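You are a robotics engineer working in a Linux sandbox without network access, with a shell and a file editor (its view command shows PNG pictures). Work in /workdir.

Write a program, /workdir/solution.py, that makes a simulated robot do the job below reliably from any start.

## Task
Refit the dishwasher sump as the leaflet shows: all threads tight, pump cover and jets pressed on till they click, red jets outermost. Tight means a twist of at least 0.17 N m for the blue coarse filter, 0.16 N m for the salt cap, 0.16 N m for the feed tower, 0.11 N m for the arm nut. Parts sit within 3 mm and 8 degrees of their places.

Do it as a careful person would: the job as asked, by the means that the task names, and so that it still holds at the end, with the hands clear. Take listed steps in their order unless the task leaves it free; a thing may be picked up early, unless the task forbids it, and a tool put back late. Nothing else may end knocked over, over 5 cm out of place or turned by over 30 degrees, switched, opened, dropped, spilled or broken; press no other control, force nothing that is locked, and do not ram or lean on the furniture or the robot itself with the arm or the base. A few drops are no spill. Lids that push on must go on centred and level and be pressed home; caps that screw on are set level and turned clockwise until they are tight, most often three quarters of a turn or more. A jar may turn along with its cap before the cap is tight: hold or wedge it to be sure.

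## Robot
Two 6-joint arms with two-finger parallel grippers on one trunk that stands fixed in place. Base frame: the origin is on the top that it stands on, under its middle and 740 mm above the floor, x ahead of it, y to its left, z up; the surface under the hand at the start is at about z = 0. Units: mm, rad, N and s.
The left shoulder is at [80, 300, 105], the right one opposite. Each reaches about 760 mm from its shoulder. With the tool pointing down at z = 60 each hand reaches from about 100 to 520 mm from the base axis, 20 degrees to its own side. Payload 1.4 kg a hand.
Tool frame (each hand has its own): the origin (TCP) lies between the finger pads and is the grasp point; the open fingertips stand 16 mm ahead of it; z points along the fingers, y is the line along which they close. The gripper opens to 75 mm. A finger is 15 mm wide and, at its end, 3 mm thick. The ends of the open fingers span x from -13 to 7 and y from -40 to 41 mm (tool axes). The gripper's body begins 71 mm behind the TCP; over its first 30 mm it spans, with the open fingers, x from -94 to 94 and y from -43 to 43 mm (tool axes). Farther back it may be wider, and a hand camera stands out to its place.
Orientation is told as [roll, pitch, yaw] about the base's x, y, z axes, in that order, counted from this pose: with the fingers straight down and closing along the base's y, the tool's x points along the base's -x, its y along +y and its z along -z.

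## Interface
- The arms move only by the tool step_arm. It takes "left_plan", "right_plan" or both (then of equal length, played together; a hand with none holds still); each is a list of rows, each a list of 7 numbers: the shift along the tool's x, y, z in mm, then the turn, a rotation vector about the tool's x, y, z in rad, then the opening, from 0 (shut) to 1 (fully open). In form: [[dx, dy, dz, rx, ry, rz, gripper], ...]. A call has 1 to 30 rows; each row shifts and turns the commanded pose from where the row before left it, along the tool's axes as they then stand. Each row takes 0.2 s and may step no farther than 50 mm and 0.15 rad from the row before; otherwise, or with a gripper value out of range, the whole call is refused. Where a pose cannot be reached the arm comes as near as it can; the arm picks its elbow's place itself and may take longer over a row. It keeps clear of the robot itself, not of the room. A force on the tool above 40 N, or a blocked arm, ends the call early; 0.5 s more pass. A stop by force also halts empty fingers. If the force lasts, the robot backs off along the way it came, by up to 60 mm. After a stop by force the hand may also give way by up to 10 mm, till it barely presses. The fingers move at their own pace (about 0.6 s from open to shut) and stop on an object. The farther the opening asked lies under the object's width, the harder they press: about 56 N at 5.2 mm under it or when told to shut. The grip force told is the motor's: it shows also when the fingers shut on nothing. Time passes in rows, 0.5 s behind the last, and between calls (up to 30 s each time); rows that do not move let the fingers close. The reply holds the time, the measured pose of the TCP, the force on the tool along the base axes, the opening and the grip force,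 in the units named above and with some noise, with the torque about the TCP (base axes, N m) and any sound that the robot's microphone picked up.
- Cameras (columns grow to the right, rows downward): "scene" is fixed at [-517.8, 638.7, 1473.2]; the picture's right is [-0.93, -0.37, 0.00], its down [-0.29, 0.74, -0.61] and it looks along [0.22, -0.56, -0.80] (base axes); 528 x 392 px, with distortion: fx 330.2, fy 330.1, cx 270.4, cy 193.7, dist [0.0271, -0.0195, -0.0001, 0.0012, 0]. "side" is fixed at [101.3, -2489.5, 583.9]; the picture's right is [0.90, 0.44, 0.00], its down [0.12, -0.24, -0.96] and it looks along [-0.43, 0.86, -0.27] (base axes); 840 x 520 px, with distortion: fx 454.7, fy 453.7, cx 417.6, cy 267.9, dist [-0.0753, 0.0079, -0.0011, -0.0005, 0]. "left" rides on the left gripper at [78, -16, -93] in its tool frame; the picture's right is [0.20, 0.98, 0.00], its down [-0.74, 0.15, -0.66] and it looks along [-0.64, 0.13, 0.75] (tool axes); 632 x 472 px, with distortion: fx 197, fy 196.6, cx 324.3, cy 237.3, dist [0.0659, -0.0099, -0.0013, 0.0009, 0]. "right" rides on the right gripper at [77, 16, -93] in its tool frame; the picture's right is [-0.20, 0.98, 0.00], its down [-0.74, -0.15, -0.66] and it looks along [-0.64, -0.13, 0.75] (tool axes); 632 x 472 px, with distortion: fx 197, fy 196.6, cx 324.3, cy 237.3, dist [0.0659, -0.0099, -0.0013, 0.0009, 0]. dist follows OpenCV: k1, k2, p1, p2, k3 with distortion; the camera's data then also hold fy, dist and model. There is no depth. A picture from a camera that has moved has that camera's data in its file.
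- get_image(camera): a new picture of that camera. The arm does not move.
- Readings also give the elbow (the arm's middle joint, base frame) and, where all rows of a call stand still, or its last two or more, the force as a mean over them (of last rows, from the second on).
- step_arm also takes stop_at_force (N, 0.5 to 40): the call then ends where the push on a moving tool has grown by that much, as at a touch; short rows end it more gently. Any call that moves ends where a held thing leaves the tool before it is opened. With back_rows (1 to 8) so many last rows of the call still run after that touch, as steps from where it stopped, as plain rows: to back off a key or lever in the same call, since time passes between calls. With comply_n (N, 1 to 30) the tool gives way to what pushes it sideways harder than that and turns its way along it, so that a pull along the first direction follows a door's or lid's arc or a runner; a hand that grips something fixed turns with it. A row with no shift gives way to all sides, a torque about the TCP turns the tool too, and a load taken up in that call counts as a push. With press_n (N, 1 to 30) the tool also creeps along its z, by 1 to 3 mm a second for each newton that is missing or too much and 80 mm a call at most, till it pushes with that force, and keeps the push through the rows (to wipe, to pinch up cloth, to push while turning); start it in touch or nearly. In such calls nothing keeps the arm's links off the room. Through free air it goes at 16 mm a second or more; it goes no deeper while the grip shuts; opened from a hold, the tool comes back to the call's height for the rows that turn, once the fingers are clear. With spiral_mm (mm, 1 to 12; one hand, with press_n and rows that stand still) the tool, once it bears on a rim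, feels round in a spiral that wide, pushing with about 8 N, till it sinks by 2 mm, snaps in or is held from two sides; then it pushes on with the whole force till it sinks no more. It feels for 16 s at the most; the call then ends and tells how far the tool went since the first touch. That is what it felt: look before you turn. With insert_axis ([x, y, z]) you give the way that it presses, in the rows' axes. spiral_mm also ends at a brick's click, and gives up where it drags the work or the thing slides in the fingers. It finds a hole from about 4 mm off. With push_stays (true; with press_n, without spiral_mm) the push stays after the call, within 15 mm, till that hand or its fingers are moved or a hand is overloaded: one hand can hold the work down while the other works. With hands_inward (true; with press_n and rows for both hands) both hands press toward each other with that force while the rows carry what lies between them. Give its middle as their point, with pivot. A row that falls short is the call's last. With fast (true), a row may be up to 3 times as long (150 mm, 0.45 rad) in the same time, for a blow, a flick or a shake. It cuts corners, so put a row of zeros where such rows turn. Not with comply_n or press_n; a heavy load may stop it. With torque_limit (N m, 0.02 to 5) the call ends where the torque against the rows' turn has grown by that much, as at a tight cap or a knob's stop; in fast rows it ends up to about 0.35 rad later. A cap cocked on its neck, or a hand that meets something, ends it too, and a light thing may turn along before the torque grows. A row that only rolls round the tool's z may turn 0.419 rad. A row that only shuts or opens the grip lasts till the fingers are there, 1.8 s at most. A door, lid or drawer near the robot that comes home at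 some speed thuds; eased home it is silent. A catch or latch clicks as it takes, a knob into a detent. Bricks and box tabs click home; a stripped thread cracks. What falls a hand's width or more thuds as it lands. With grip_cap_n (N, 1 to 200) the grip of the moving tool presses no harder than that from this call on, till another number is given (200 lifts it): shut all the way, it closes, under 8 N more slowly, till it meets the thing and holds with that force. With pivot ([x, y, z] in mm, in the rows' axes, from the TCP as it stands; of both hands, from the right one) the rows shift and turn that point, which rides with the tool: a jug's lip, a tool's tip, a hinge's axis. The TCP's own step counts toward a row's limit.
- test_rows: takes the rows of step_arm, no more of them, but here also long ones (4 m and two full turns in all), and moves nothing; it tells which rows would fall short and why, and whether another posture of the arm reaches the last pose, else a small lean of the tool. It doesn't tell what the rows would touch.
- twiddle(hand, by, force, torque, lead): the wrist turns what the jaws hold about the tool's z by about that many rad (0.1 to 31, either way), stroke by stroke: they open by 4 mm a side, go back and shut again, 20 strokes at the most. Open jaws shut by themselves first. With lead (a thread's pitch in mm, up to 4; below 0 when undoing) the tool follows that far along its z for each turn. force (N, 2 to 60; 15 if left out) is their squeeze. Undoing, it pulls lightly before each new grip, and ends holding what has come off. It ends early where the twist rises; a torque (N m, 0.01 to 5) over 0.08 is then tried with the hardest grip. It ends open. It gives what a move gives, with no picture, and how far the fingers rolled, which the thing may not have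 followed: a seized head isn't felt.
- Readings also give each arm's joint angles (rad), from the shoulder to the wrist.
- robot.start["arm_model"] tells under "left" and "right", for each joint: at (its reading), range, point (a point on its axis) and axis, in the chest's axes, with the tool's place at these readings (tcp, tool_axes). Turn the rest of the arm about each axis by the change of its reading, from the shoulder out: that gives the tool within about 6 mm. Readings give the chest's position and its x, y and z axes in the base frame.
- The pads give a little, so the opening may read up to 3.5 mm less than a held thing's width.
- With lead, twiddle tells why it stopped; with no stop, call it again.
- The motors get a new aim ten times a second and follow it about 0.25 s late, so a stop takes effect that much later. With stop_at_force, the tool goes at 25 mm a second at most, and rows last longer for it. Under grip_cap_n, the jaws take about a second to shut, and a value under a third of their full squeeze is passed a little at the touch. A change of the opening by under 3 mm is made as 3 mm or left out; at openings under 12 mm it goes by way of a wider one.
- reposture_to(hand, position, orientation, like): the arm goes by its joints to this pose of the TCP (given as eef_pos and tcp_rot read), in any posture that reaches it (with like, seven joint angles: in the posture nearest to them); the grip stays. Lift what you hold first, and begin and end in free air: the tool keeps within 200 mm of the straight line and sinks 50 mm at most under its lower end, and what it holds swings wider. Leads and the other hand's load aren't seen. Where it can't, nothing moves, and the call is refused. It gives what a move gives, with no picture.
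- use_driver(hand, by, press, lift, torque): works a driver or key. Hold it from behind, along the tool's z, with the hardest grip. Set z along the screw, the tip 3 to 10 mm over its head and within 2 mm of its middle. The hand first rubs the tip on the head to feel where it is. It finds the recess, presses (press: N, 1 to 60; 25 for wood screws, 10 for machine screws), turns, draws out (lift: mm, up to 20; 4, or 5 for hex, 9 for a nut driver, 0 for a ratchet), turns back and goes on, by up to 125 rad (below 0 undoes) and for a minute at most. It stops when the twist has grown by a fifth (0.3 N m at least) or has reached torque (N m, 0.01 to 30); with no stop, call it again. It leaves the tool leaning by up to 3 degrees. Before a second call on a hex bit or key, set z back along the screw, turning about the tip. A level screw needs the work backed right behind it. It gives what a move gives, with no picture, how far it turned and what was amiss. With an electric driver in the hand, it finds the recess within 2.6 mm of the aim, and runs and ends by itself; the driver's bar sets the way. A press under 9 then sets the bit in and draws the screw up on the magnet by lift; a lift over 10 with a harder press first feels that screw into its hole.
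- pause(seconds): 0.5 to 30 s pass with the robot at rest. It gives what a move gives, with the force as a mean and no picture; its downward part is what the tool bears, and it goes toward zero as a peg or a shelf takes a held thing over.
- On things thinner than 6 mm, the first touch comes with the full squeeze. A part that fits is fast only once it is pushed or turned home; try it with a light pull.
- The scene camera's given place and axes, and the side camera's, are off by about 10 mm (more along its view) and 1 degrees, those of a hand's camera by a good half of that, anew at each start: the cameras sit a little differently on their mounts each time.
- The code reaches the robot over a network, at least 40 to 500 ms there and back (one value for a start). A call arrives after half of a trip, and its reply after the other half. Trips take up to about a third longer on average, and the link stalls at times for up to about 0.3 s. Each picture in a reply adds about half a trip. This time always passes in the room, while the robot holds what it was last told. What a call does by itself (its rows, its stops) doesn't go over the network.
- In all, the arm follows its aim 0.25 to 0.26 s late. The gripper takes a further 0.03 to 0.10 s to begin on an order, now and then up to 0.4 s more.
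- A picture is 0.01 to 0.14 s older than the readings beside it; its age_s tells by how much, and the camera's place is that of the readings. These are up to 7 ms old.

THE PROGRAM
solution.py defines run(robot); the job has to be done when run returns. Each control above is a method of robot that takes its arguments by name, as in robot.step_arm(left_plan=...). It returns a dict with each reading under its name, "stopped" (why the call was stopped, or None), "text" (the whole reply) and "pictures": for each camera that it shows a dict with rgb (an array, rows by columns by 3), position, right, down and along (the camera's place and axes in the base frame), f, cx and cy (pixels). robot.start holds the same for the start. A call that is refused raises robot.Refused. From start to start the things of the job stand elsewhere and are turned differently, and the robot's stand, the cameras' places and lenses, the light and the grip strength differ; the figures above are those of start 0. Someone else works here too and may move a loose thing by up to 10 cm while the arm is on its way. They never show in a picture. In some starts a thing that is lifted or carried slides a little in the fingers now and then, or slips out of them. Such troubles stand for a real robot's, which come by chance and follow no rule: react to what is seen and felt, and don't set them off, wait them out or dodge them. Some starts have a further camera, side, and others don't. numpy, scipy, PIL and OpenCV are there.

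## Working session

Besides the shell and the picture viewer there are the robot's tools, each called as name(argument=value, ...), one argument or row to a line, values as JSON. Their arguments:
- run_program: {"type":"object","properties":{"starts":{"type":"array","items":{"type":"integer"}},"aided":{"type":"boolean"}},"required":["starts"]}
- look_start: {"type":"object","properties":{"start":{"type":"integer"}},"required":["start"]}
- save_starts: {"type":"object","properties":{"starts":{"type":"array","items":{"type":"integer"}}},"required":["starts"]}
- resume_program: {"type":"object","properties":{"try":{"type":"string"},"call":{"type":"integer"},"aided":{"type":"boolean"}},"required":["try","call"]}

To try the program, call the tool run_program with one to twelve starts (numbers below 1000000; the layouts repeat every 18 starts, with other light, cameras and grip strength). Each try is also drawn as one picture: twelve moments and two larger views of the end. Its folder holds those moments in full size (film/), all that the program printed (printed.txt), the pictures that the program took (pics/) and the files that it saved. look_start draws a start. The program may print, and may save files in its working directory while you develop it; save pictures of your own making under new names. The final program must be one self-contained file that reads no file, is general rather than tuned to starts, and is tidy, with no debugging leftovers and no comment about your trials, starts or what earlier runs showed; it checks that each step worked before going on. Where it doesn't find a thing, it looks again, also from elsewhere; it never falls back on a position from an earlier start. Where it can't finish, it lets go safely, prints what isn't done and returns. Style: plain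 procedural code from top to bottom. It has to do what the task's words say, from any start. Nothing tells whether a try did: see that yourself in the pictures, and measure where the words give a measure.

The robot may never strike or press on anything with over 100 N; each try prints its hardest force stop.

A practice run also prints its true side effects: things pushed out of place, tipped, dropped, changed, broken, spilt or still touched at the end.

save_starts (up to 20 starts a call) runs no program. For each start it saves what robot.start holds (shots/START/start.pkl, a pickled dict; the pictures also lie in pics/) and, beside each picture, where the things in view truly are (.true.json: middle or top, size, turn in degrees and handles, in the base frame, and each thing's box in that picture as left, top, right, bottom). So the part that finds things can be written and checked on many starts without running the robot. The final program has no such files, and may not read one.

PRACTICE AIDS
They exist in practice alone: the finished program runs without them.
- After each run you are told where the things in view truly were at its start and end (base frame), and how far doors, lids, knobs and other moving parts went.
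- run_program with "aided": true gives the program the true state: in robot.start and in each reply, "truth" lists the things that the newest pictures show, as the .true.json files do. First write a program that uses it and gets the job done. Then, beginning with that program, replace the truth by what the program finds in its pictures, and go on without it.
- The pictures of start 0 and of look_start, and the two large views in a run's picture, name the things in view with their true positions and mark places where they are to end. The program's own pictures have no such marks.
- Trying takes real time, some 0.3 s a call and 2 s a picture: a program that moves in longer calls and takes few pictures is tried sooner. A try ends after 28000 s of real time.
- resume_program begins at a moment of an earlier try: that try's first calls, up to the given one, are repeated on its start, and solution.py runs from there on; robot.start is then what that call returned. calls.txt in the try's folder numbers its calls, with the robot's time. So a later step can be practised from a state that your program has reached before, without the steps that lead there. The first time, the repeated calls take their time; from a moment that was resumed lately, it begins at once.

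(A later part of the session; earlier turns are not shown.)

```bash
cd /workdir; wc -l src/*.py; cat src/a_geometry.py src/b_shapes.py
```

```text
  144 src/a_geometry.py
   95 src/b_shapes.py
  218 src/c_vision.py
  169 src/d_robot.py
   81 src/e_room.py
  147 src/f_motion.py
  279 src/g_finding.py
  246 src/h_planning.py
  537 src/i_handling.py
   72 src/j_job.py
 1988 total
import re
import types

import cv2
import numpy as np
from scipy.spatial.transform import Rotation

# ---------------------------------------------------------------- frames

EX, EY, UP = np.eye(3)
Record = types.SimpleNamespace


def unit(v):
    v = np.asarray(v, float)
    return v / np.maximum(np.linalg.norm(v, axis=-1, keepdims=True), 1e-9)


def norm(v):
    return np.linalg.norm(v, axis=-1)


def turn(w):
    return cv2.Rodrigues(np.asarray(w, float))[0]


def turns(axis, angles):
    """Rotations about a coordinate axis (0, 1 or 2), one for each angle."""
    c, s = np.cos(angles), np.sin(angles)
    i, j = (axis + 1) % 3, (axis + 2) % 3
    R = np.zeros(np.shape(angles) + (3, 3))
    R[..., axis, axis], R[..., i, i], R[..., j, j], R[..., j, i], R[..., i, j] = 1, c, c, s, -s
    return R


def turn_vector(R):
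    return Rotation.from_matrix(R).as_rotvec()


def frame(R=np.eye(3), p=(0, 0, 0)):
    R, p = np.asarray(R, float), np.asarray(p, float)
    T = np.zeros(np.broadcast_shapes(R.shape[:-2], p.shape[:-1]) + (4, 4))
    T[..., :3, :3], T[..., :3, 3], T[..., 3, 3] = R, p, 1
    return T


def inverse(T):
    R = np.swapaxes(T[..., :3, :3], -1, -2)
    return frame(R, -(R @ T[..., :3, 3:])[..., 0])


def apply(T, points):
    points = np.asarray(points, float)
    if T.ndim == 2:
        return points @ T[:3, :3].T + T[:3, 3]
    return points @ np.swapaxes(T[..., :3, :3], -1, -2) + T[..., None, :3, 3]


def shifted(T, d):
    return frame(T[..., :3, :3], T[..., :3, 3] + d)


def nudged(T, d):
    return frame(turn(d[3:]) @ T[:3, :3], T[:3, 3] + d[:3])


def difference(A, B):
    return np.r_[A[:3, 3] - B[:3, 3], turn_vector(A[:3, :3] @ B[:3, :3].T)]


def swung(T, centre, w):
    """The frame turned by the rotation vector w about a point."""
    R = turn(w)
    return frame(R @ T[:3, :3], centre + R @ (T[:3, 3] - centre))


def aligning(a, b):
    """The least rotation vector that takes direction a to direction b."""
    c = np.cross(a, b)
    return unit(c if norm(c) > 1e-9 else np.cross(a, (0.6, 0.8, 0))) * np.arctan2(norm(c), np.dot(a, b))


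def angle_between(a, b):
    return float(np.arctan2(norm(np.cross(a, b)), np.dot(a, b)))


# ---------------------------------------------------------------- arm kinematics

SHOULDER, UPPER_ARM, FOREARM, FOREARM_BEND, WRIST = (20., 104.9), 264., 252.24, 0.2402, 74.05
HAND = np.array([44., 0., 166.2])
JOINT_LOW = np.array([-2.5, -1.5, 0.45, -1.536, -1.535, -2.059])
JOINT_HIGH = np.array([2.5, 2.059, 3.0, 1.536, 1.535, 2.059])


def forward(base, q):
    """Tool frame, joint points and joint axes for joint angles (the last axis of q)."""
    yaw = turns(2, q[..., 0])
    out, side = yaw[..., 0], yaw[..., 1]

    def link(length, angle):
        return length * (np.sin(angle)[..., None] * out + np.cos(angle)[..., None] * UP)

    pitch = q[..., 1] + q[..., 2] + q[..., 3]
    shoulder = base + SHOULDER[0] * out + SHOULDER[1] * UP
    elbow = shoulder + link(UPPER_ARM, q[..., 1])
    wrist = elbow + link(FOREARM, q[..., 1] + q[..., 2] - FOREARM_BEND)
    centre = wrist + link(WRIST, pitch)
    carrier = yaw @ turns(1, pitch)
    R = carrier @ turns(0, q[..., 4]) @ turns(2, q[..., 5])
    points = np.stack([base + 0 * out, shoulder, elbow, wrist, centre, centre], -2)
    axes = np.stack([UP + 0 * out, side, side, side, carrier[..., 0], R[..., 2]], -2)
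    return frame(R, centre + R @ HAND), points, axes


def joints_for(base, T):
    """Joint angles for tool frames; beyond the arm's length the elbow angle leaves its range."""
    centre = T[..., :3, 3] - T[..., :3, :3] @ HAND - base
    yaw = np.arctan2(centre[..., 1], centre[..., 0])
    M = turns(2, -yaw) @ T[..., :3, :3]
    pitch = np.arctan2(M[..., 0, 2], M[..., 2, 2]) % (2 * np.pi)
    r = np.hypot(centre[..., 0], centre[..., 1]) - SHOULDER[0] - WRIST * np.sin(pitch)
    z = centre[..., 2] - SHOULDER[1] - WRIST * np.cos(pitch)
    bend = np.arccos(np.clip((r * r + z * z - UPPER_ARM ** 2 - FOREARM ** 2) / (2 * UPPER_ARM * FOREARM), -1, 1))
    lift = np.arctan2(r, z) - np.arctan2(FOREARM * np.sin(bend), UPPER_ARM + FOREARM * np.cos(bend))
    return np.stack([yaw, lift, bend + FOREARM_BEND, pitch - lift - bend - FOREARM_BEND,
                     -np.arcsin(M[..., 1, 2].clip(-1, 1)), np.arctan2(M[..., 1, 0], M[..., 1, 1])], -1)


def joint_room(q):
    """How far, in rad, the joint nearest to a limit is from it."""
    return np.minimum(q - JOINT_LOW, JOINT_HIGH - q).min(-1)


def tool_frame(p, heading, pitch):
    """A tool that points down, leaning its tip outward along the heading by the pitch."""
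    return frame(turns(2, heading) @ turns(1, np.pi - np.asarray(pitch)), p)


def note(job, *a):  # DEV
    if hasattr(job.robot, "note"): job.robot.note(*a)  # DEV


def snap(job, *a):  # DEV
    if hasattr(job.robot, "snap"): job.robot.snap(job, *a)  # DEV
from a_geometry import *
from scipy.spatial import ConvexHull

# ---------------------------------------------------------------- shapes (mm)


def lathe(profile, x=0., y=0., smooth=()):
    """A turned solid from (radius, height) corners; the smooth ones show no edge."""
    return Record(kind="lathe", profile=np.array(profile, float), at=np.array([x, y, 0.]), smooth=smooth)


def hull(points, edges=()):
    """A convex solid, with the straight edges of it that pictures show."""
    points = np.array(points, float)
    return Record(kind="hull", points=points, at=points.mean(0), edges=np.array(edges, float).reshape(-1, 2, 3),
                  planes=np.unique(ConvexHull(points).equations.round(6), axis=0))


def prism(outline, bottom, top, rims):
    rings = [[(x, y, z) for x, y in outline] for z in (bottom, top)]
    return hull(rings[0] + rings[1], [(rings[k][i - 1], rings[k][i]) for k in rims for i in range(len(outline))])


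def rounded(a, b, r):
    return [(sx * (a - r) + r * np.cos(t), sy * (b - r) + r * np.sin(t))
            for k, (sx, sy) in enumerate([(1, 1), (-1, 1), (-1, -1), (1, -1)])
            for t in np.radians(90 * k + np.arange(0, 91, 15))]


def box(low, high):
    return hull([(x, y, z) for x in (low[0], high[0]) for y in (low[1], high[1]) for z in (low[2], high[2])])


BOARD_TOP, PLATE_TOP = 11., 34.8
FILTER_SEAT, SALT_SEAT, PUMP_SEAT, TOWER_SEAT = (-18.1, 82.1), (36.1, -100.4), (-52.2, -52.4), (22.1, 0.)


def collar(seat, outer, inner, top):
    return lathe([(outer, PLATE_TOP), (outer, top), (inner, top), (inner, PLATE_TOP)], *seat)


def stud(radius, bottom, top, x=0., y=0.):
    return lathe([(radius, bottom), (radius, top), (0, top)], x, y)


SUMP = [prism(rounded(94, 142, 31), BOARD_TOP, 31, [0]), prism(rounded(90.3, 138.3, 27.3), BOARD_TOP, PLATE_TOP, [1]),
        collar(FILTER_SEAT, 26.4, 23.4, 49.6), collar(SALT_SEAT, 21.9, 18.2, 47.8), collar(PUMP_SEAT, 21.9, 19.1, 45.9),
        stud(12.9, PLATE_TOP, 47.5, *TOWER_SEAT), stud(2.9, PLATE_TOP, 52.5, *PUMP_SEAT)]

NIPPLES = (-125.4, -68.2, 68.2, 125.4)
WING = np.array([(12, -17.8), (140, -11.6), (148, -5.5), (148, 5.5), (140, 11.6), (12, 17.8)])
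SHAPES = {
    "sieve": [lathe([(27, 0), (52.5, 0), (52.5, 1.8), (29.8, 1.8), (29.8, 15.6), (27, 15.6), (27, 0)], smooth=[6])],
    "strainer": [lathe([(0, 0), (18.2, 0), (18.2, 24.6), (14.8, 24.6), (14.8, 3.8), (0, 3.8)])],
    "impeller": [lathe([(0, 0), (17.1, 0), (17.1, 3.4), (7, 3.4), (7, 26.8), (0, 26.8)])],
    "fine filter": [lathe([(20, 0), (23.1, 0), (23.1, 7.8), (23.1, 34), (23.1, 41.8), (20, 41.8), (20, 34), (20, 7.8), (20, 0)],
                          smooth=[8])],
    "pump cover": [lathe([(0, 30), (22.3, 30), (22.3, 0), (25.7, 0), (25.7, 30), (24.2, 33.1), (0, 33.1)])],
    "salt cap": [lathe([(0, 27), (22.5, 27), (22.5, 0), (26.5, 0), (26.5, 28.6), (24.6, 31.3), (9.3, 31.3), (0, 31.3)])],
    "coarse filter": [lathe([(0, 0), (19, 0), (19, 41.1), (25.2, 41.1), (25.2, 51.7), (0, 51.7)])],
    "tower": [lathe([(0, 12), (13.1, 12), (13.1, 0), (18.5, 0), (18.5, 15.2), (15.3, 22.9), (15.3, 58.3), (17.1, 58.3),
                     (17.1, 62.4), (8.1, 62.4), (8.1, 103.8), (0, 103.8)], smooth=[1])],
    "ring": [lathe([(8.4, 0), (16.2, 0), (16.2, 8.5), (8.4, 8.5), (8.4, 0)], smooth=[4])],
    "spray arm": [lathe([(8.2, 0), (23.1, 0), (23.1, 18.2), (8.2, 18.2), (8.2, 0)], smooth=[4]),
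                  prism(WING, 0, 15.7, [0, 1]), prism(-WING, 0, 15.7, [0, 1])] + [stud(3.8, 15.7, 24.5, x) for x in NIPPLES],
    "nut": [lathe([(0, 15), (8.3, 15), (8.3, 0), (15.3, 0), (15.3, 16.7), (12.3, 20.1), (0, 20.1)])],
    "jet": [lathe([(0, 10), (4.2, 10), (4.2, 0), (7.9, 0), (7.9, 13.4), (4.1, 18), (1.4, 18), (1.4, 12), (0, 12)], smooth=[1, 7])],
}

# The right hand's fingers in its tool frame, y counted outward from each pad; the left hand is its mirror image.
FINGER_LINES = np.array([
    [(7.8, 2.5, 12.4), (7.9, 7.2, -14.7), (8.3, 24.2, -56.2), (8.6, 23.9, -64.3), (7.2, .3, 12.3), (7, .8, -10),
     (7, 3.1, -50), (7.6, 3.2, -63.6), (-4.8, .1, 11), (-16.2, -.1, -4.3), (-46.6, 2, -37.2)],
    [(8.1, 1.2, 12.1), (8.6, 5.7, -15), (8.3, 21.2, -50.8), (6.6, 23.2, -62.4), (5.6, .1, 14.6), (6.3, 1, -10),
     (6.7, 3.2, -50), (8.2, 3.2, -62.7), (-4.5, -.2, 14.1), (-17.9, 0, -.8), (-48.6, 2.1, -35.3)]])
FINGER_EDGES = [(0, 1), (1, 2), (2, 3), (0, 4), (5, 6), (8, 9), (9, 10)]


def finger_wires(width, mirror):
    edges = []
    for lines, side, extra in zip(FINGER_LINES, (1, -1), ((3, 7), (4, 8))):
        corners = (lines + (0, width / 2, 0)) * (1, side * mirror, 1)
        edges += [corners[[i, j]] for i, j in FINGER_EDGES + [extra]]
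    return [Record(kind="wires", edges=np.array(edges), at=np.zeros(3))]


def gripper_solids(width):
    """What of the gripper can hide things from its camera."""
    sections = [(15.5, -6, 0, 3), (-14.7, -29, 0.3, 8), (-54, -70, 2, 25.5), (-70, -80, 2, 25.5)]
    solids = [box((-94, -50, -110), (10, 50, -60))]
    for side in (1, -1):
        rings = [[(x, side * (y + width / 2), z) for x in (back, 9) for y in (inner, outer)]
                 for z, back, inner, outer in sections]
        solids += [hull(rings[0] + rings[1]), hull(rings[1] + rings[2] + rings[3])]
    return solids
```

```bash
cd /workdir; cat src/c_vision.py
```

```text
from b_shapes import *

# ---------------------------------------------------------------- pictures


def make_view(picture, T, blockers=()):
    rgb = np.ascontiguousarray(picture["rgb"])
    return Record(rgb=rgb, T=T, blockers=list(blockers), slopes=None, colours=None,
                  f=np.array([picture["f"], picture.get("fy", picture["f"])]), c=np.array([picture["cx"], picture["cy"]]),
                  dist=np.array(picture.get("dist", np.zeros(5)), float),
                  tone=cv2.GaussianBlur(np.log(rgb.astype(np.float32) + 40), (0, 0), 0.6))


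def project(view, P):
    X = (np.asarray(P, float) - view.T[:3, 3]) @ view.T[:3, :3]
    depth = np.maximum(X[..., 2], 1e-3)
    x, y = X[..., 0] / depth, X[..., 1] / depth
    r2 = np.minimum(x * x + y * y, 5)
    k1, k2, p1, p2, k3 = view.dist
    s = 1 + r2 * (k1 + r2 * (k2 + r2 * k3))
    uv = np.stack([x * s + 2 * p1 * x * y + p2 * (r2 + 2 * x * x), y * s + p1 * (r2 + 2 * y * y) + 2 * p2 * x * y], -1)
    return np.where(X[..., 2:] > 5, uv * view.f + view.c, -999.).clip(-999, 1999)


def rays(view, uv):
    K = np.array([[view.f[0], 0, view.c[0]], [0, view.f[1], view.c[1]], [0, 0, 1]])
    xy = cv2.undistortPointsIter(np.asarray(uv, float).reshape(-1, 1, 2), K, view.dist, None, None, (3, 30, 1e-7))
    return unit(np.c_[xy[:, 0], np.ones(len(xy))] @ view.T[:3, :3].T)


def in_picture(view, uv, margin=4):
    height, width = view.rgb.shape[:2]
    return (uv > margin).all(-1) & (uv[..., 0] < width - 1 - margin) & (uv[..., 1] < height - 1 - margin)


def solid_edges(solid, eye, spacing):
    """Points, tangents and outward directions on the creases and outlines of a solid."""
    if solid.kind != "lathe":
        if not len(solid.edges):
            return [np.zeros((0, 3))] * 3
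        a, b = solid.edges[:, 0], solid.edges[:, 1]
        ends = np.cumsum(norm(b - a))
        along = np.arange(spacing / 2, ends[-1], spacing * (2 if solid.kind == "hull" else 1))
        i = np.searchsorted(ends, along)
        tangent = unit(b - a)[i]
        P = b[i] - tangent * (ends[i] - along)[:, None]
        return P, tangent, np.cross(tangent, UP) + np.sign(P[:, 2:] - solid.at[2]) * UP
    found, profile, e = [], solid.profile, eye - solid.at
    normals = unit(np.diff(profile, axis=0))[:, ::-1] * (1, -1)
    for i, (r, z) in enumerate(profile):
        if r > 0 and i not in solid.smooth:
            m = unit(normals[max(i - 1, 0)] + normals[min(i, len(normals) - 1)])
            a = np.linspace(0, 2 * np.pi, int(min(max(6.3 * r / spacing, 14), 90)), endpoint=False)
            u = np.stack([np.cos(a), np.sin(a), 0 * a], 1)
            found.append((solid.at + r * u + z * UP, u[:, [1, 0, 2]] * (-1, 1, 0), m[0] * u + m[1] * UP))
    for (r0, z0), (r1, z1), (nr, nz) in zip(profile, profile[1:], normals):
        c = (r0 - nz / nr * (e[2] - z0)) / max(np.hypot(e[0], e[1]), 1e-6) if nr > 0.3 and abs(z1 - z0) > 1.5 else 1
        if abs(c) < 1:
            for a in np.arctan2(e[1], e[0]) + np.arccos(c) * np.array([1, -1]):
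                u = np.array([np.cos(a), np.sin(a), 0])
                A, D = r0 * u + z0 * UP, (r1 - r0) * u + (z1 - z0) * UP
                k = int(np.sqrt(max(D @ D - (D @ unit(e - A)) ** 2, 0)) / spacing + 0.7)
                t = (np.arange(k)[:, None] + 0.5) / max(k, 1)
                found.append((solid.at + A + t * D, 0 * t + unit(D), 0 * t + nr * u + nz * UP))
    return [np.vstack(x) for x in zip(*found)]


def solid_hides(solid, P, eye):
    """Which of the points the solid hides from the eye."""
    D = eye - P
    if solid.kind == "wires":
        return np.zeros(len(P), bool)
    if solid.kind == "hull":
        rate = D @ solid.planes[:, :3].T
        t = -(P @ solid.planes[:, :3].T + solid.planes[:, 3]) / np.where(rate == 0, 1e-12, rate)
        return np.where(rate < 0, t, 0).max(1).clip(0) < np.where(rate >= 0, t, 1).min(1).clip(None, 1)
    P = P - solid.at
    (r0, z0), (r1, z1) = solid.profile[:-1].T, solid.profile[1:].T
    z1 = np.where(z1 == z0, z0 + 0.01, z1)
    slope = (r1 - r0) / (z1 - z0)
    u, v = r0 + slope * (P[:, 2:] - z0), slope * D[:, 2:]
    a = (D[:, :2] ** 2).sum(1)[:, None] - v * v
    b = (P[:, :2] * D[:, :2]).sum(1)[:, None] - u * v
    square = b * b - a * ((P[:, :2] ** 2).sum(1)[:, None] - u * u)
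    t = (-b + np.array([1, -1])[:, None, None] * np.sqrt(np.abs(square))) / (a + 1e-12)
    z = P[:, 2:] + t * D[:, 2:]
    return ((square > 0) & (t > 0) & (t < 1) & ((z - z0) * (z - z1) <= 0)).any((0, 2))


def solid_size(solid):
    """Radius of a ball round the solid's reference point that holds all of it."""
    if solid.kind == "lathe":
        return norm(solid.profile).max()
    return norm(solid.points - solid.at).max() if solid.kind == "hull" else 0.


def unhidden(P, eye, bodies):
    """Which points no body, a (shape, pose) pair, hides from the eye."""
    seen = np.ones(len(P), bool)
    if not len(P):
        return seen
    middle = P.mean(0)
    spread, way = norm(P - middle).max(), eye - middle
    for shape, T in bodies:
        for solid in shape:
            offset = apply(T, solid.at) - middle
            if norm(offset - way * np.clip(offset @ way / (way @ way), 0, 1)) < spread + solid_size(solid) and seen.any():
                seen[seen] = ~solid_hides(solid, (P[seen] - T[:3, 3]) @ T[:3, :3], (eye - T[:3, 3]) @ T[:3, :3])
    return seen


def visible_edges(view, shape, T, others=(), pixels=3.):
    """Edge points and tangents, in the shape's frame, that the view shows."""
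    eye = (view.T[:3, 3] - T[:3, 3]) @ T[:3, :3]
    found = [solid_edges(s, eye, pixels * norm(eye - s.at) / view.f[0]) for s in shape]
    P, tangent, out = [np.vstack(x) for x in zip(*found)]
    seen = in_picture(view, project(view, apply(T, P)))
    lifted = apply(T, P + 0.25 * out + 0.1 * unit(eye - P))
    seen[seen] = unhidden(lifted[seen], view.T[:3, 3], [(shape, T), *view.blockers, *others])
    return P[seen], tangent[seen]


def edge_geometry(view, T, P, tangent):
    """Picture places and normals of edge points, and how the pose moves them along those normals."""
    W = apply(T, P)
    uv = project(view, W + 0.05 * np.vstack([np.zeros(3), np.eye(3)])[:, None])
    flow = (uv[1:] - uv[0]) / 0.05
    d = unit(np.einsum("kn,kni->ni", T[:3, :3] @ tangent.T, flow))
    n = d[:, ::-1] * (-1, 1)
    G = (flow * n).sum(2).T
    return uv[0], n, np.c_[G, np.cross(W - T[:3, 3], G)]


def edge_profiles(view, uv, n, reach):
    s = np.arange(-reach - 1, reach + 1.01, 0.5)
    grid = (uv[:, None] + s[:, None] * n[:, None]).astype(np.float32)
    tone = cv2.remap(view.tone, grid[..., 0], grid[..., 1], cv2.INTER_LINEAR, borderMode=cv2.BORDER_REPLICATE)
    return norm(tone[:, 2:] - tone[:, :-2])


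def strength(slope):
    slope = np.maximum(slope - 0.015, 0)
    return slope / (slope + 0.08)


def nearest_edges(slopes, reach):
    """Offset and weight of the best edge along each profile."""
    s = np.arange(-reach, reach + 0.01, 0.5)
    a, b, c = slopes[:, :-2], slopes[:, 1:-1], slopes[:, 2:]
    offset = s + 0.25 * (a - c) / np.minimum(a - 2 * b + c, -1e-6)
    merit = ((b >= a) & (b > c) & (b > 0.025)) * b ** 0.3 * np.exp(-0.5 * (s / (0.6 * reach)) ** 2)
    i = np.arange(len(slopes)), merit.argmax(1)
    return np.where(merit[i] > 0, offset[i], 0), (merit[i] > 0) * strength(b[i])


def best_shift(view, uv, n, reach):
    """The shift in the picture that lays most edge points on like-directed edges, and its score."""
    if view.slopes is None:
        gx, gy = [cv2.Sobel(view.tone, -1, a, 1 - a, scale=0.125) for a in (1, 0)]
        xx, xy, yy = (gx * gx).sum(2), (gx * gy).sum(2), (gy * gy).sum(2)
        along = [cv2.sqrt(np.abs(xx * c * c + 2 * xy * c * s + yy * s * s))
                 for c, s in unit(turns(2, np.arange(8) * np.pi / 8)[:, :2, 0]).tolist()]
        clear = [np.maximum(along[k] - along[k - 4] - 0.01, 0) for k in range(8)]
        view.slopes = [np.pad((255 * cv2.GaussianBlur(g / (g + 0.06), (0, 0), 1.2)).astype(np.uint8), 64) for g in clear]
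    kinds = np.round(np.arctan2(n[:, 1], n[:, 0]) * 8 / np.pi).astype(int) % 8
    total = np.zeros((2 * reach + 1,) * 2, np.int32)
    for (u, v), k in zip(uv.round().astype(int) + 64 - reach, kinds):
        total += view.slopes[k][v:v + 2 * reach + 1, u:u + 2 * reach + 1]
    v, u = np.unravel_index(total.argmax(), total.shape)
    return np.array([u - reach, v - reach], float), total.max() / 255 / len(uv)


def search_edges(slopes, J, prior, off, reach, rng):
    """The small motion that puts most edge points on edges, by an annealed random search."""
    merit = strength(slopes) * (0.25 + 0.75 * slopes / (cv2.dilate(slopes, np.ones((1, 5))) + 1e-6)) ** 2
    cov = np.linalg.inv(J.T @ J / len(J) / (0.4 * reach) ** 2 + prior)
    mean, best, rows = np.zeros(6), np.zeros(6), np.arange(len(J)) * merit.shape[1]
    for _ in range(9):
        d = np.vstack([best, mean + rng.standard_normal((200, 6)) @ np.linalg.cholesky(cov).T])
        table = cv2.GaussianBlur(merit, (0, 1), max(0.8, 0.7 * np.sqrt(6 * np.mean((J @ cov) * J))))
        table[:, [0, -1]] = merit.mean()
        at = (d @ J.T * 2 + merit.shape[1] / 2).clip(0, merit.shape[1] - 1).astype(int)
        value = table.ravel()[at + rows].sum(1) - 0.5 * (((d + off) @ prior) * (d + off)).sum(1)
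        top = d[np.argsort(-value)[:20]]
        cov, mean, best = 0.3 * cov + 0.7 * np.cov(top.T), top.mean(0), top[0]
    return best


def fit(views, shape, T0, spread, others=(), shift=0, reaches=(4,), start=None, seed=0):
    """The pose near T0 that lays a shape's edges on those of the pictures.

    spread holds the prior's deviations or its information matrix. The score is the mean match, 0 to 1.
    """
    prior = np.diag(np.asarray(spread, float) ** -2) if np.ndim(spread) == 1 else spread
    T, rng = T0 if start is None else start, np.random.default_rng(seed)
    for stage, reach in [("shift", shift)] * bool(shift) + [("search", r) for r in reaches] + [("polish", 1.5)] * 2:
        edges = [(v, *visible_edges(v, shape, T, others)) for v in views]
        edges = [(v, *edge_geometry(v, T, P, tangent)) for v, P, tangent in edges if len(P) >= 8]
        if not edges:
            return Record(T=T, score=0., count=0, information=0 * prior)
        J, off = np.vstack([e[3] for e in edges]), difference(T, T0)
        if stage == "shift":
            goal = np.concatenate([n @ best_shift(v, uv, n, reach)[0] for v, uv, n, _ in edges])
            T = nudged(T, np.linalg.solve(0.05 * J.T @ J + prior, 0.05 * J.T @ goal - prior @ off))
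            continue
        slopes = np.vstack([edge_profiles(v, uv, n, reach) for v, uv, n, _ in edges])
        if stage == "search":
            T = nudged(T, search_edges(slopes, J, prior, off, reach, rng))
            continue
        goal, weight = nearest_edges(slopes, reach)
        d = np.zeros(6)
        for _ in range(4):
            w = weight / (1 + ((goal - J @ d) / 0.6) ** 2)
            information = (J.T * w) @ J
            d = np.linalg.solve(information + prior, J.T @ (w * goal) - prior @ off)
        T = nudged(T, d)
    match = np.sqrt(weight) * np.exp(-0.5 * ((goal - J @ d) / 0.7) ** 2)
    return Record(T=T, score=float(match.mean()), count=len(J), information=information)
```

```bash
cd /workdir; cat src/d_robot.py src/e_room.py src/f_motion.py
```

```text
from c_vision import *

# ---------------------------------------------------------------- where the hands truly are

# An arm's errors: base shift and turn, joint offsets, sag under gravity, backlash, tool shift and turn,
# and a rest that changes with posture.
BASE, OFFSET, SAG, BACKLASH, TOOL, REST = [slice(6 * i, 6 * i + 6) for i in range(6)]
ERROR_SPREAD = np.r_[20, 20, 6, .012, .012, .04, [.03] * 3, [.045] * 3, 1e-4, .018, .016, .04, .04, .01, [.001] * 6,
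                     [1.5] * 3, [.006] * 3, [.45] * 3, [.0023] * 3]
FRICTION_LAG = np.array([.005, .010, .011, .008, .005, .003])
STIFFNESS = np.array([80., 80, 80, 10, 10, 10])


class Unfinished(Exception):
    """The job cannot go on."""


class Setback(Exception):
    """A step went wrong and has to be begun again."""


def read_pose(reply, hand):
    R = Rotation.from_euler("xyz", reply[hand + "_tcp_rot"]).as_matrix() @ np.diag([-1., 1., -1.])
    return frame(R, reply[hand + "_eef_pos"])


def new_arm(start, hand):
    side = 1 if hand == "left" else -1
    base = np.array([60., 300. * side + start["chest position"][1], 0.])
    q = joints_for(base, read_pose(start, hand))
    return Record(name=hand, side=side, base=base, q=q, aim=q, aim_checks=2, sense=np.zeros(6), opening=75., width=75.,
                  errors=np.zeros(36), cov=np.diag(ERROR_SPREAD ** 2), seen_q=q, mount=None, grey=(.15, -.05),
                  load=None, held=None, force=np.zeros(3), torque=np.zeros(3))


def take_readings(arm, reply):
    q = joints_for(arm.base, read_pose(reply, arm.name))
    arm.sense = np.where(np.abs(q - arm.q) > .004, np.sign(q - arm.q), arm.sense)
    arm.q, arm.width = q, reply[arm.name + "_gripper_width"]
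    arm.force, arm.torque = np.array(reply[arm.name + "_wrist_force"]), np.array(reply[arm.name + "_ft_torque"])


def gravity_levers(arm, q):
    T, points, axes = forward(arm.base, q)
    weight = T[..., :3, 3] - T[..., :3, :3] @ (44, 0, 110)
    return (np.cross(weight[..., None, :] - points, -UP) * axes).sum(-1) / 1000


def joint_errors(arm, q):
    return arm.errors[OFFSET] + arm.errors[SAG] * gravity_levers(arm, q) + arm.errors[BACKLASH] * arm.sense


def end_errors(arm):
    """The base's and the tool's errors as frames."""
    foot = frame(p=arm.base)
    return nudged(foot, arm.errors[BASE]) @ inverse(foot), nudged(np.eye(4), arm.errors[TOOL] + arm.errors[REST])


def true_pose(arm, q=None):
    q = arm.q if q is None else q
    base, tool = end_errors(arm)
    return base @ forward(arm.base, q + joint_errors(arm, q))[0] @ tool


def joints_to(arm, T):
    """The joint readings at which the tool truly is at T."""
    base, tool = end_errors(arm)
    q = joints_for(arm.base, inverse(base) @ T @ inverse(tool))
    return q - joint_errors(arm, q - arm.errors[OFFSET])


def error_jacobian(arm, point, q):
    """How each error shifts and turns the hand, taken at a point."""
    def twists(axes, through):
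        return np.vstack([np.cross(axes, point - through).T, axes.T])

    def rigid(R, origin):
        return np.hstack([np.vstack([R, 0 * R]), twists(R.T, origin)])

    T, points, axes = forward(arm.base, q + joint_errors(arm, q))
    joints, tool = twists(axes, points), rigid(T[:3, :3], T[:3, 3])
    return np.hstack([rigid(np.eye(3), arm.base), joints, joints * gravity_levers(arm, q), joints * arm.sense, tool, tool])


def calibrate_mount(arm, pictures):
    """Finds the camera's place on the hand from the open fingers, which stay sharp in the mean of its pictures."""
    first, pose = pictures[0]
    given = inverse(pose) @ frame(Rotation.from_matrix(np.array([first[k] for k in ("right", "down", "along")]).T).as_matrix(),
                                  first["position"])
    view = make_view({**first, "rgb": np.mean([p["rgb"] for p, _ in pictures], 0)}, np.eye(4))
    fingers, T0 = finger_wires(75, -arm.side), inverse(given)
    lever = np.eye(6)
    lever[:3, 3:] = np.cross(np.eye(3), -T0[:3, 3]).T
    prior = lever.T @ np.diag(np.r_[[6.] * 3, [.01] * 3] ** -2) @ lever
    best = max((fit([view], fingers, T0, prior, shift=shift, reaches=reaches, seed=seed)
                for seed in range(3) for shift, reaches in ((0, (18, 10, 5, 3)), (30, (12, 6, 3)))), key=lambda f: f.score)
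    arm.mount = inverse(best.T)
    return best.score


def locate_view(job, arm, view, learn=True):
    """Sets a view's place from the sump in it, and learns the arm's errors and the sump's drift from that."""
    kept = np.ones(36)
    kept[REST] = np.exp(-norm(arm.q - arm.seen_q) ** 2 / 0.3 ** 2) * 0.9
    arm.errors, arm.seen_q = arm.errors * kept, arm.q
    arm.cov = arm.cov * np.outer(kept, kept) + np.diag((1 - kept ** 2) * ERROR_SPREAD ** 2)
    place_view(arm, view)
    H = -error_jacobian(arm, job.sump[:3, 3], arm.q)
    cov = H @ arm.cov @ H.T + job.drift
    G = error_jacobian(arm, view.T[:3, 3], arm.q)
    doubt = np.sqrt(np.diag(G @ arm.cov @ G.T + job.drift))
    pixels = view.f[0] * (norm(doubt[3:]) + norm(doubt[:3]) / 250)
    shift, reaches = (40, (14, 8, 4)) if pixels > 25 else (16, (8, 4)) if pixels > 7 else (0, (4,))
    prior = np.linalg.inv(2 * cov)
    found = fit([view], SUMP, job.sump, prior, bodies(job), shift, reaches)
    if found.count < 80 or found.score < 0.45:
        return found
    information = 0.15 * found.information
    share = np.linalg.inv(np.eye(6) + information @ cov)
    pull = share @ (0.15 * (found.information + prior) @ difference(found.T, job.sump))
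    arm.errors = arm.errors + arm.cov @ H.T @ pull
    move_sump(job, nudged(job.sump, job.drift @ pull))
    if learn:
        arm.cov = arm.cov - arm.cov @ H.T @ share @ information @ H @ arm.cov
        job.drift = job.drift - job.drift @ share @ information @ job.drift
    place_view(arm, view)
    return found


def move_sump(job, T):
    for part in job.parts:
        if part.seated:
            part.T = T @ inverse(job.sump) @ part.T
    job.sump = T


def allow_drift(job, distance):
    """The sump stands loose on its board, so it may have slid this far."""
    job.drift = job.drift + np.diag([1, 1, 0, 0, 0, 1e-4]) * distance ** 2


def place_view(arm, view):
    view.arm, view.q, view.tool = arm, arm.q, true_pose(arm)
    view.T, view.blockers = view.tool @ arm.mount, [(gripper_solids(arm.width), view.tool)]


def bodies(job, without=None):
    """Shapes and poses of the parts whose places are known."""
    return [(part.shape, part.T) for part in job.parts if part.T is not None and part is not without]


def find_sump(views, places):
    """Tries places for the sump against all views and fits the best; None where it is not seen."""
    def merit(view, T):
        P, tangent = visible_edges(view, SUMP, T, pixels=5.)
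        return len(P) * max(best_shift(view, *edge_geometry(view, T, P, tangent)[:2], 24)[1] - 0.25, 0) if len(P) > 50 else 0

    merits = np.array([[merit(view, T) for view in views] for T in places])
    tries = []
    for i in np.argsort(-merits.sum(1))[:3]:
        for k in np.argsort(-merits[i])[:2]:
            view = views[k]
            found = fit([view], SUMP, places[i], [40, 40, 15, .06, .06, .08], shift=30, reaches=(14, 8, 4))
            tries.append(((found.score - 0.35) * found.count, found, view))
    _, found, view = max(tries, key=lambda t: t[0])
    if found.score < 0.45 or found.count < 80:
        return None
    level = swung(found.T, view.T[:3, 3], turn_vector(places[0][:3, :3] @ found.T[:3, :3].T))
    return shifted(level, -level[2, 3] * UP)
from d_robot import *

# ---------------------------------------------------------------- keeping clear

BOARD = box((-190, -420, -5), (106, 420, BOARD_TOP))
PEG = stud(14, BOARD_TOP, 21, -147, 235)
LEAFLET = hull([(x, y, z) for y in (-275, 275) for x, z in ((135, 0), (300, 265), (400, 265), (400, 0))])
TOWEL = box((-190, -700, 0), (130, -505, 85))
POSTS = [stud(60, 0, 60), stud(30, 0, 900), stud(55, 0, 150, 60, 300), stud(55, 0, 150, 60, -300)]


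def fixtures(job):
    return [(SUMP, job.sump), ([BOARD, PEG, LEAFLET, TOWEL], job.board), (POSTS, np.eye(4))]


def solid_distance(solid, P):
    """A lower bound on the distance of points from a solid whose hollows are filled; below 0 inside."""
    if solid.kind == "hull":
        return (P @ solid.planes[:, :3].T + solid.planes[:, 3]).max(-1)
    r, z = np.hypot(P[:, 0] - solid.at[0], P[:, 1] - solid.at[1]), P[:, 2]
    return np.min([np.maximum(r - max(r0, r1), np.maximum(z0 - z, z - z1))
                   for (r0, z0), (r1, z1) in zip(solid.profile, solid.profile[1:]) if z1 > z0], 0)


def clearance(P, radii, obstacles, floor=True):
    """For each set of balls, its least distance from the obstacles, told up to 25 mm."""
    flat, radii = P.reshape(-1, 3), np.broadcast_to(radii, P.shape[:-1]).ravel()
    least = np.minimum(flat[:, 2] - radii, 25) if floor else np.full(len(flat), 25.)
    order = np.argsort(flat[:, 1])
    across, margin = flat[order, 1], 25 + radii.max(initial=0)
    for shape, T in obstacles:
        for solid in shape:
            corners = apply(T, outline_points([solid]))
            low, high = corners.min(0) - margin, corners.max(0) + margin
            near = order[np.searchsorted(across, low[1]):np.searchsorted(across, high[1])]
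            near = near[((flat[near] > low) & (flat[near] < high)).all(1)]
            distance = solid_distance(solid, (flat[near] - T[:3, 3]) @ T[:3, :3])
            least[near] = np.minimum(least[near], distance - radii[near])
    return least.reshape(P.shape[:-1]).min(-1)


def outline_points(shape, count=12):
    """Points whose convex hull is about that of the shape."""
    ring = turns(2, np.arange(count) * 2 * np.pi / count)[:, :, 0]
    return np.vstack([s.points if s.kind == "hull" else
                      np.vstack([s.at + r * ring + z * UP for r, z in s.profile if r > 0]) for s in shape])


def hand_balls(arm, width):
    """Balls, in the tool frame, that stand for the fingers, the gripper's body, the camera and the wrist."""
    balls = []
    for z, back, thick in [(15.5, -5, 2.6), (9, -9, 3.6), (2, -15, 4.8), (-6, -21, 6), (-15, -29, 7.5), (-27, -41, 13),
                           (-40, -54, 18.5), (-54, -70, 24.5)]:
        for x in np.linspace(7.5, back, 2 + int((7.5 - back) / 16)):
            balls += [(x, side * (width / 2 + y), z, 0.02 * (15.5 - z)) for side in (1, -1) for y in (0, thick)]
    half = max(43, width / 2 + 25) - 8
    balls += [(x, y, -71 if x < -50 else -68, 11) for x in np.linspace(-86, 0, 6) for y in np.linspace(-half, half, 5)]
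    balls += [(x, -16 * arm.side + y, z, 13) for x, z in ((85, -85), (65, -104), (92, -106), (35, -115)) for y in (-13, 13)]
    balls += [(-44, 0, z, 40) for z in (-105, -140, -175, -210)]
    balls = np.array(balls)
    return balls[:, :3], balls[:, 3]


def self_clearance(arm, q, T):
    """Distance of the hand from its own upper arm and foot, the trunk, the other arm at rest and the beam that carries both."""
    balls = np.array([(10, 25, 3, 13), (10, -25, 3, 13), (82, -16 * arm.side, -130, 18), (-44, 0, -130, 40), (-44, 0, -215, 40)]
                     + [(x, y, -64, 17) for x in (-85, -2) for y in (-53, 53)])
    P, points = apply(T, balls[:, :3]), forward(arm.base, q)[1]
    least = norm(np.maximum(np.abs(P) - (45, 402, 55), 0))
    other = arm.base - 600 * arm.side * EY
    for a, b, radius in ((points[..., 1:2, :], points[..., 2:3, :], 47), (arm.base, arm.base + 64 * UP, 59),
                         (0 * UP, 900 * UP, 20), (other, other + 380 * UP, 72)):
        t = (((P - a) * (b - a)).sum(-1) / ((b - a) ** 2).sum(-1)).clip(0, 1)
        least = np.minimum(least, norm(P - a - t[..., None] * (b - a)) - radius)
    return (least - balls[:, 3]).min(-1)


def ease(arm, T):
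    """How far tool poses are from the arm's limits, in rad; below 0 where it cannot take them."""
    q = joints_to(arm, T)
    return np.minimum(joint_room(q), 0.03 + self_clearance(arm, q, T) / 100)
from e_room import *

# ---------------------------------------------------------------- moving


def listen(job, reply):
    job.clicks += len(re.findall(r"heard:.*(snap|click)", reply["text"]))
    return reply


def send(job, arm, aims, **options):
    """Plays commanded joint angles as rows, and returns the last reply."""
    for first in range(0, len(aims), 30):
        chunk = np.vstack([arm.aim, aims[first:first + 30]])
        poses = forward(arm.base, chunk)[0]
        steps = inverse(poses[:-1]) @ poses[1:]
        rows = np.c_[steps[:, :3, 3], turn_vector(steps[:, :3, :3]), np.full(len(steps), arm.opening / 75)]
        reply = listen(job, job.robot.step_arm(**{arm.name + "_plan": rows.round(6).tolist()}, **options))
        take_readings(arm, reply)
        arm.aim = chunk[-1]
        reply["short"] = "out of reach" in reply["text"]
        if "on the row's line" in reply["text"]:
            along = in_steps(arm, chunk, 2)
            arm.aim = along[norm(along - arm.q).argmin()]
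        elif reply["stopped"] or reply["short"]:
            arm.aim, arm.aim_checks = arm.q, 0
        if reply["stopped"] or reply["short"]:
            break
    if arm.load:
        arm.load.T = true_pose(arm) @ arm.held
        if arm.opening == 0 and (arm.width < 3 or "left the tool" in reply["text"]):
            raise Setback("it slipped out of the fingers")
    return reply


def in_steps(arm, qs, pace):
    """Cuts a path of joint angles into rows of about even length."""
    fine = np.vstack([np.linspace(a, b, 12)[:-1] for a, b in zip(qs, qs[1:])] + [qs[-1]])
    poses = forward(arm.base, fine)[0]
    steps = inverse(poses[:-1]) @ poses[1:]
    effort = np.r_[0, np.cumsum(np.maximum(norm(steps[:, :3, 3]), 350 * norm(turn_vector(steps[:, :3, :3]))) + 1e-6)]
    at = np.linspace(0, effort[-1], int(effort[-1] / pace) + 2)
    return np.stack([np.interp(at, effort, fine[:, j]) for j in range(6)], 1)


def follow(job, arm, qs, pace=36, down=None, **options):
    """Moves through joint readings, leading each joint by its friction lag.

    With down, the hand is in touch and bears down with that many newtons. In free air, the miss at the end
    corrects what is taken to be the commanded pose.
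    """
    path = in_steps(arm, [arm.q, *np.clip(qs, JOINT_LOW + 0.02, JOINT_HIGH - 0.02)], pace)
    aims = path[1:] + FRICTION_LAG * np.tanh(np.diff(path, axis=0) * min(len(path) - 1, 4) / 0.005)
    if down:
        T, points, axes = forward(arm.base, path[1:])
        levers = apply(T, [arm.held[:3, 3] if arm.load else 14 * UP]) - points
        aims = aims - np.cross(axes, levers)[..., 2] * down / 1000 / STIFFNESS
    aims = np.vstack([in_steps(arm, [a, b], 46)[1:] for a, b in zip([arm.aim, *aims], aims)])
    reply = send(job, arm, aims, **options)
    if down is None and not (reply["stopped"] or reply["short"]):
        arm.aim_checks += 1
        arm.aim = arm.aim + (arm.q - path[-1]).clip(-.06, .06) * max(1 / arm.aim_checks, 0.35)
    return reply


def line(arm, A, B):
    """Joint readings along the straight way between two tool poses."""
    d = difference(B, A)
    count = int(max(norm(d[:3]) / 15, norm(d[3:]) / 0.08)) + 1
    return list(joints_to(arm, np.array([nudged(A, d * (i + 1) / count) for i in range(count)])))


def glide(job, arm, T, pace=20, down=None):
    return follow(job, arm, line(arm, true_pose(arm), T), pace, down)


def settle(job, arm, T, point, tolerance, tries=4):
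    """Corrects the pose until a point of the tool frame is within the tolerance, sideways, of where T has it."""
    for _ in range(tries):
        now = true_pose(arm)
        miss = (apply(now, point) - apply(T, point)) * (1, 1, 0.4)
        if norm(miss) < tolerance and norm(difference(now, T)[3:]) < 0.03:
            break
        glide(job, arm, T)


def set_grip(job, arm, opening):
    arm.opening = float(np.clip(opening, 0, 75))
    send(job, arm, [arm.aim] * 2)


def take_picture(job, arm):
    return listen(job, job.robot.get_image(camera=arm.name))["pictures"][arm.name]


def look(job, arm):
    """A picture from a hand, placed by the sump; if that isn't where it was, it is sought further out."""
    view, drift = make_view(take_picture(job, arm), np.eye(4)), job.drift
    for slide in (0, 6, 25):
        allow_drift(job, slide)
        found = locate_view(job, arm, view)
        note(job, "    sump", slide, found.count, found.score, difference(job.sump, job.board)[[0, 1, 5]] * (1, 1, 57.3))
        if found.count < 140 or found.score >= 0.45:
            return view
    job.drift = drift
    T = find_sump([view], [shifted(job.sump, (x, y, 0)) for x in range(-90, 91, 45) for y in range(-90, 91, 45)])
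    if T is not None and norm((T - job.sump)[:3, 3]) > 15:
        move_sump(job, T)
        allow_drift(job, 20)
        locate_view(job, arm, view)
    return view


def polar_pose(arm, bearing, radius, height, pitch):
    """A pose round the arm's base; bearings, in degrees, count away from the other arm."""
    heading = np.radians(bearing) * arm.side
    return tool_frame(arm.base + (radius * np.cos(heading), radius * np.sin(heading), height), heading, np.radians(pitch))


SURVEY = [(0, 280, 240, 20), (-40, 280, 240, 20), (-65, 200, 185, 5), (-15, 160, 175, 5), (40, 160, 175, 5), (45, 280, 240, 20)]


def survey(job):
    """Looks over the bench with both hands, and from that learns their cameras' places and their errors."""
    shots = []
    for arm in job.arms.values():
        for place in SURVEY:
            follow(job, arm, [joints_to(arm, polar_pose(arm, *place))])
            shots.append((arm, arm.q, arm.sense, take_picture(job, arm)))
        calibrate_mount(arm, [(picture, forward(arm.base, q)[0]) for a, q, _, picture in shots if a is arm])
    views = [make_view(picture, np.eye(4)) for *_, picture in shots]

    def at_shot(i):
        arm, arm.q, arm.sense, _ = shots[i]
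        return arm

    for i, view in enumerate(views):
        place_view(at_shot(i), view)
    job.sump = job.board = find_sump(views, [frame(p=(x, y, 0)) for x in (350, 410) for y in range(-160, 361, 40)])
    if job.sump is None:
        raise Unfinished("the sump was not found")
    for i in sorted(range(len(views)), key=lambda i: -len(visible_edges(views[i], SUMP, job.sump)[0])):
        locate_view(job, at_shot(i), views[i])
    for i, view in enumerate(views):
        locate_view(job, at_shot(i), view, learn=False)
        view.slopes = None
    return views
```

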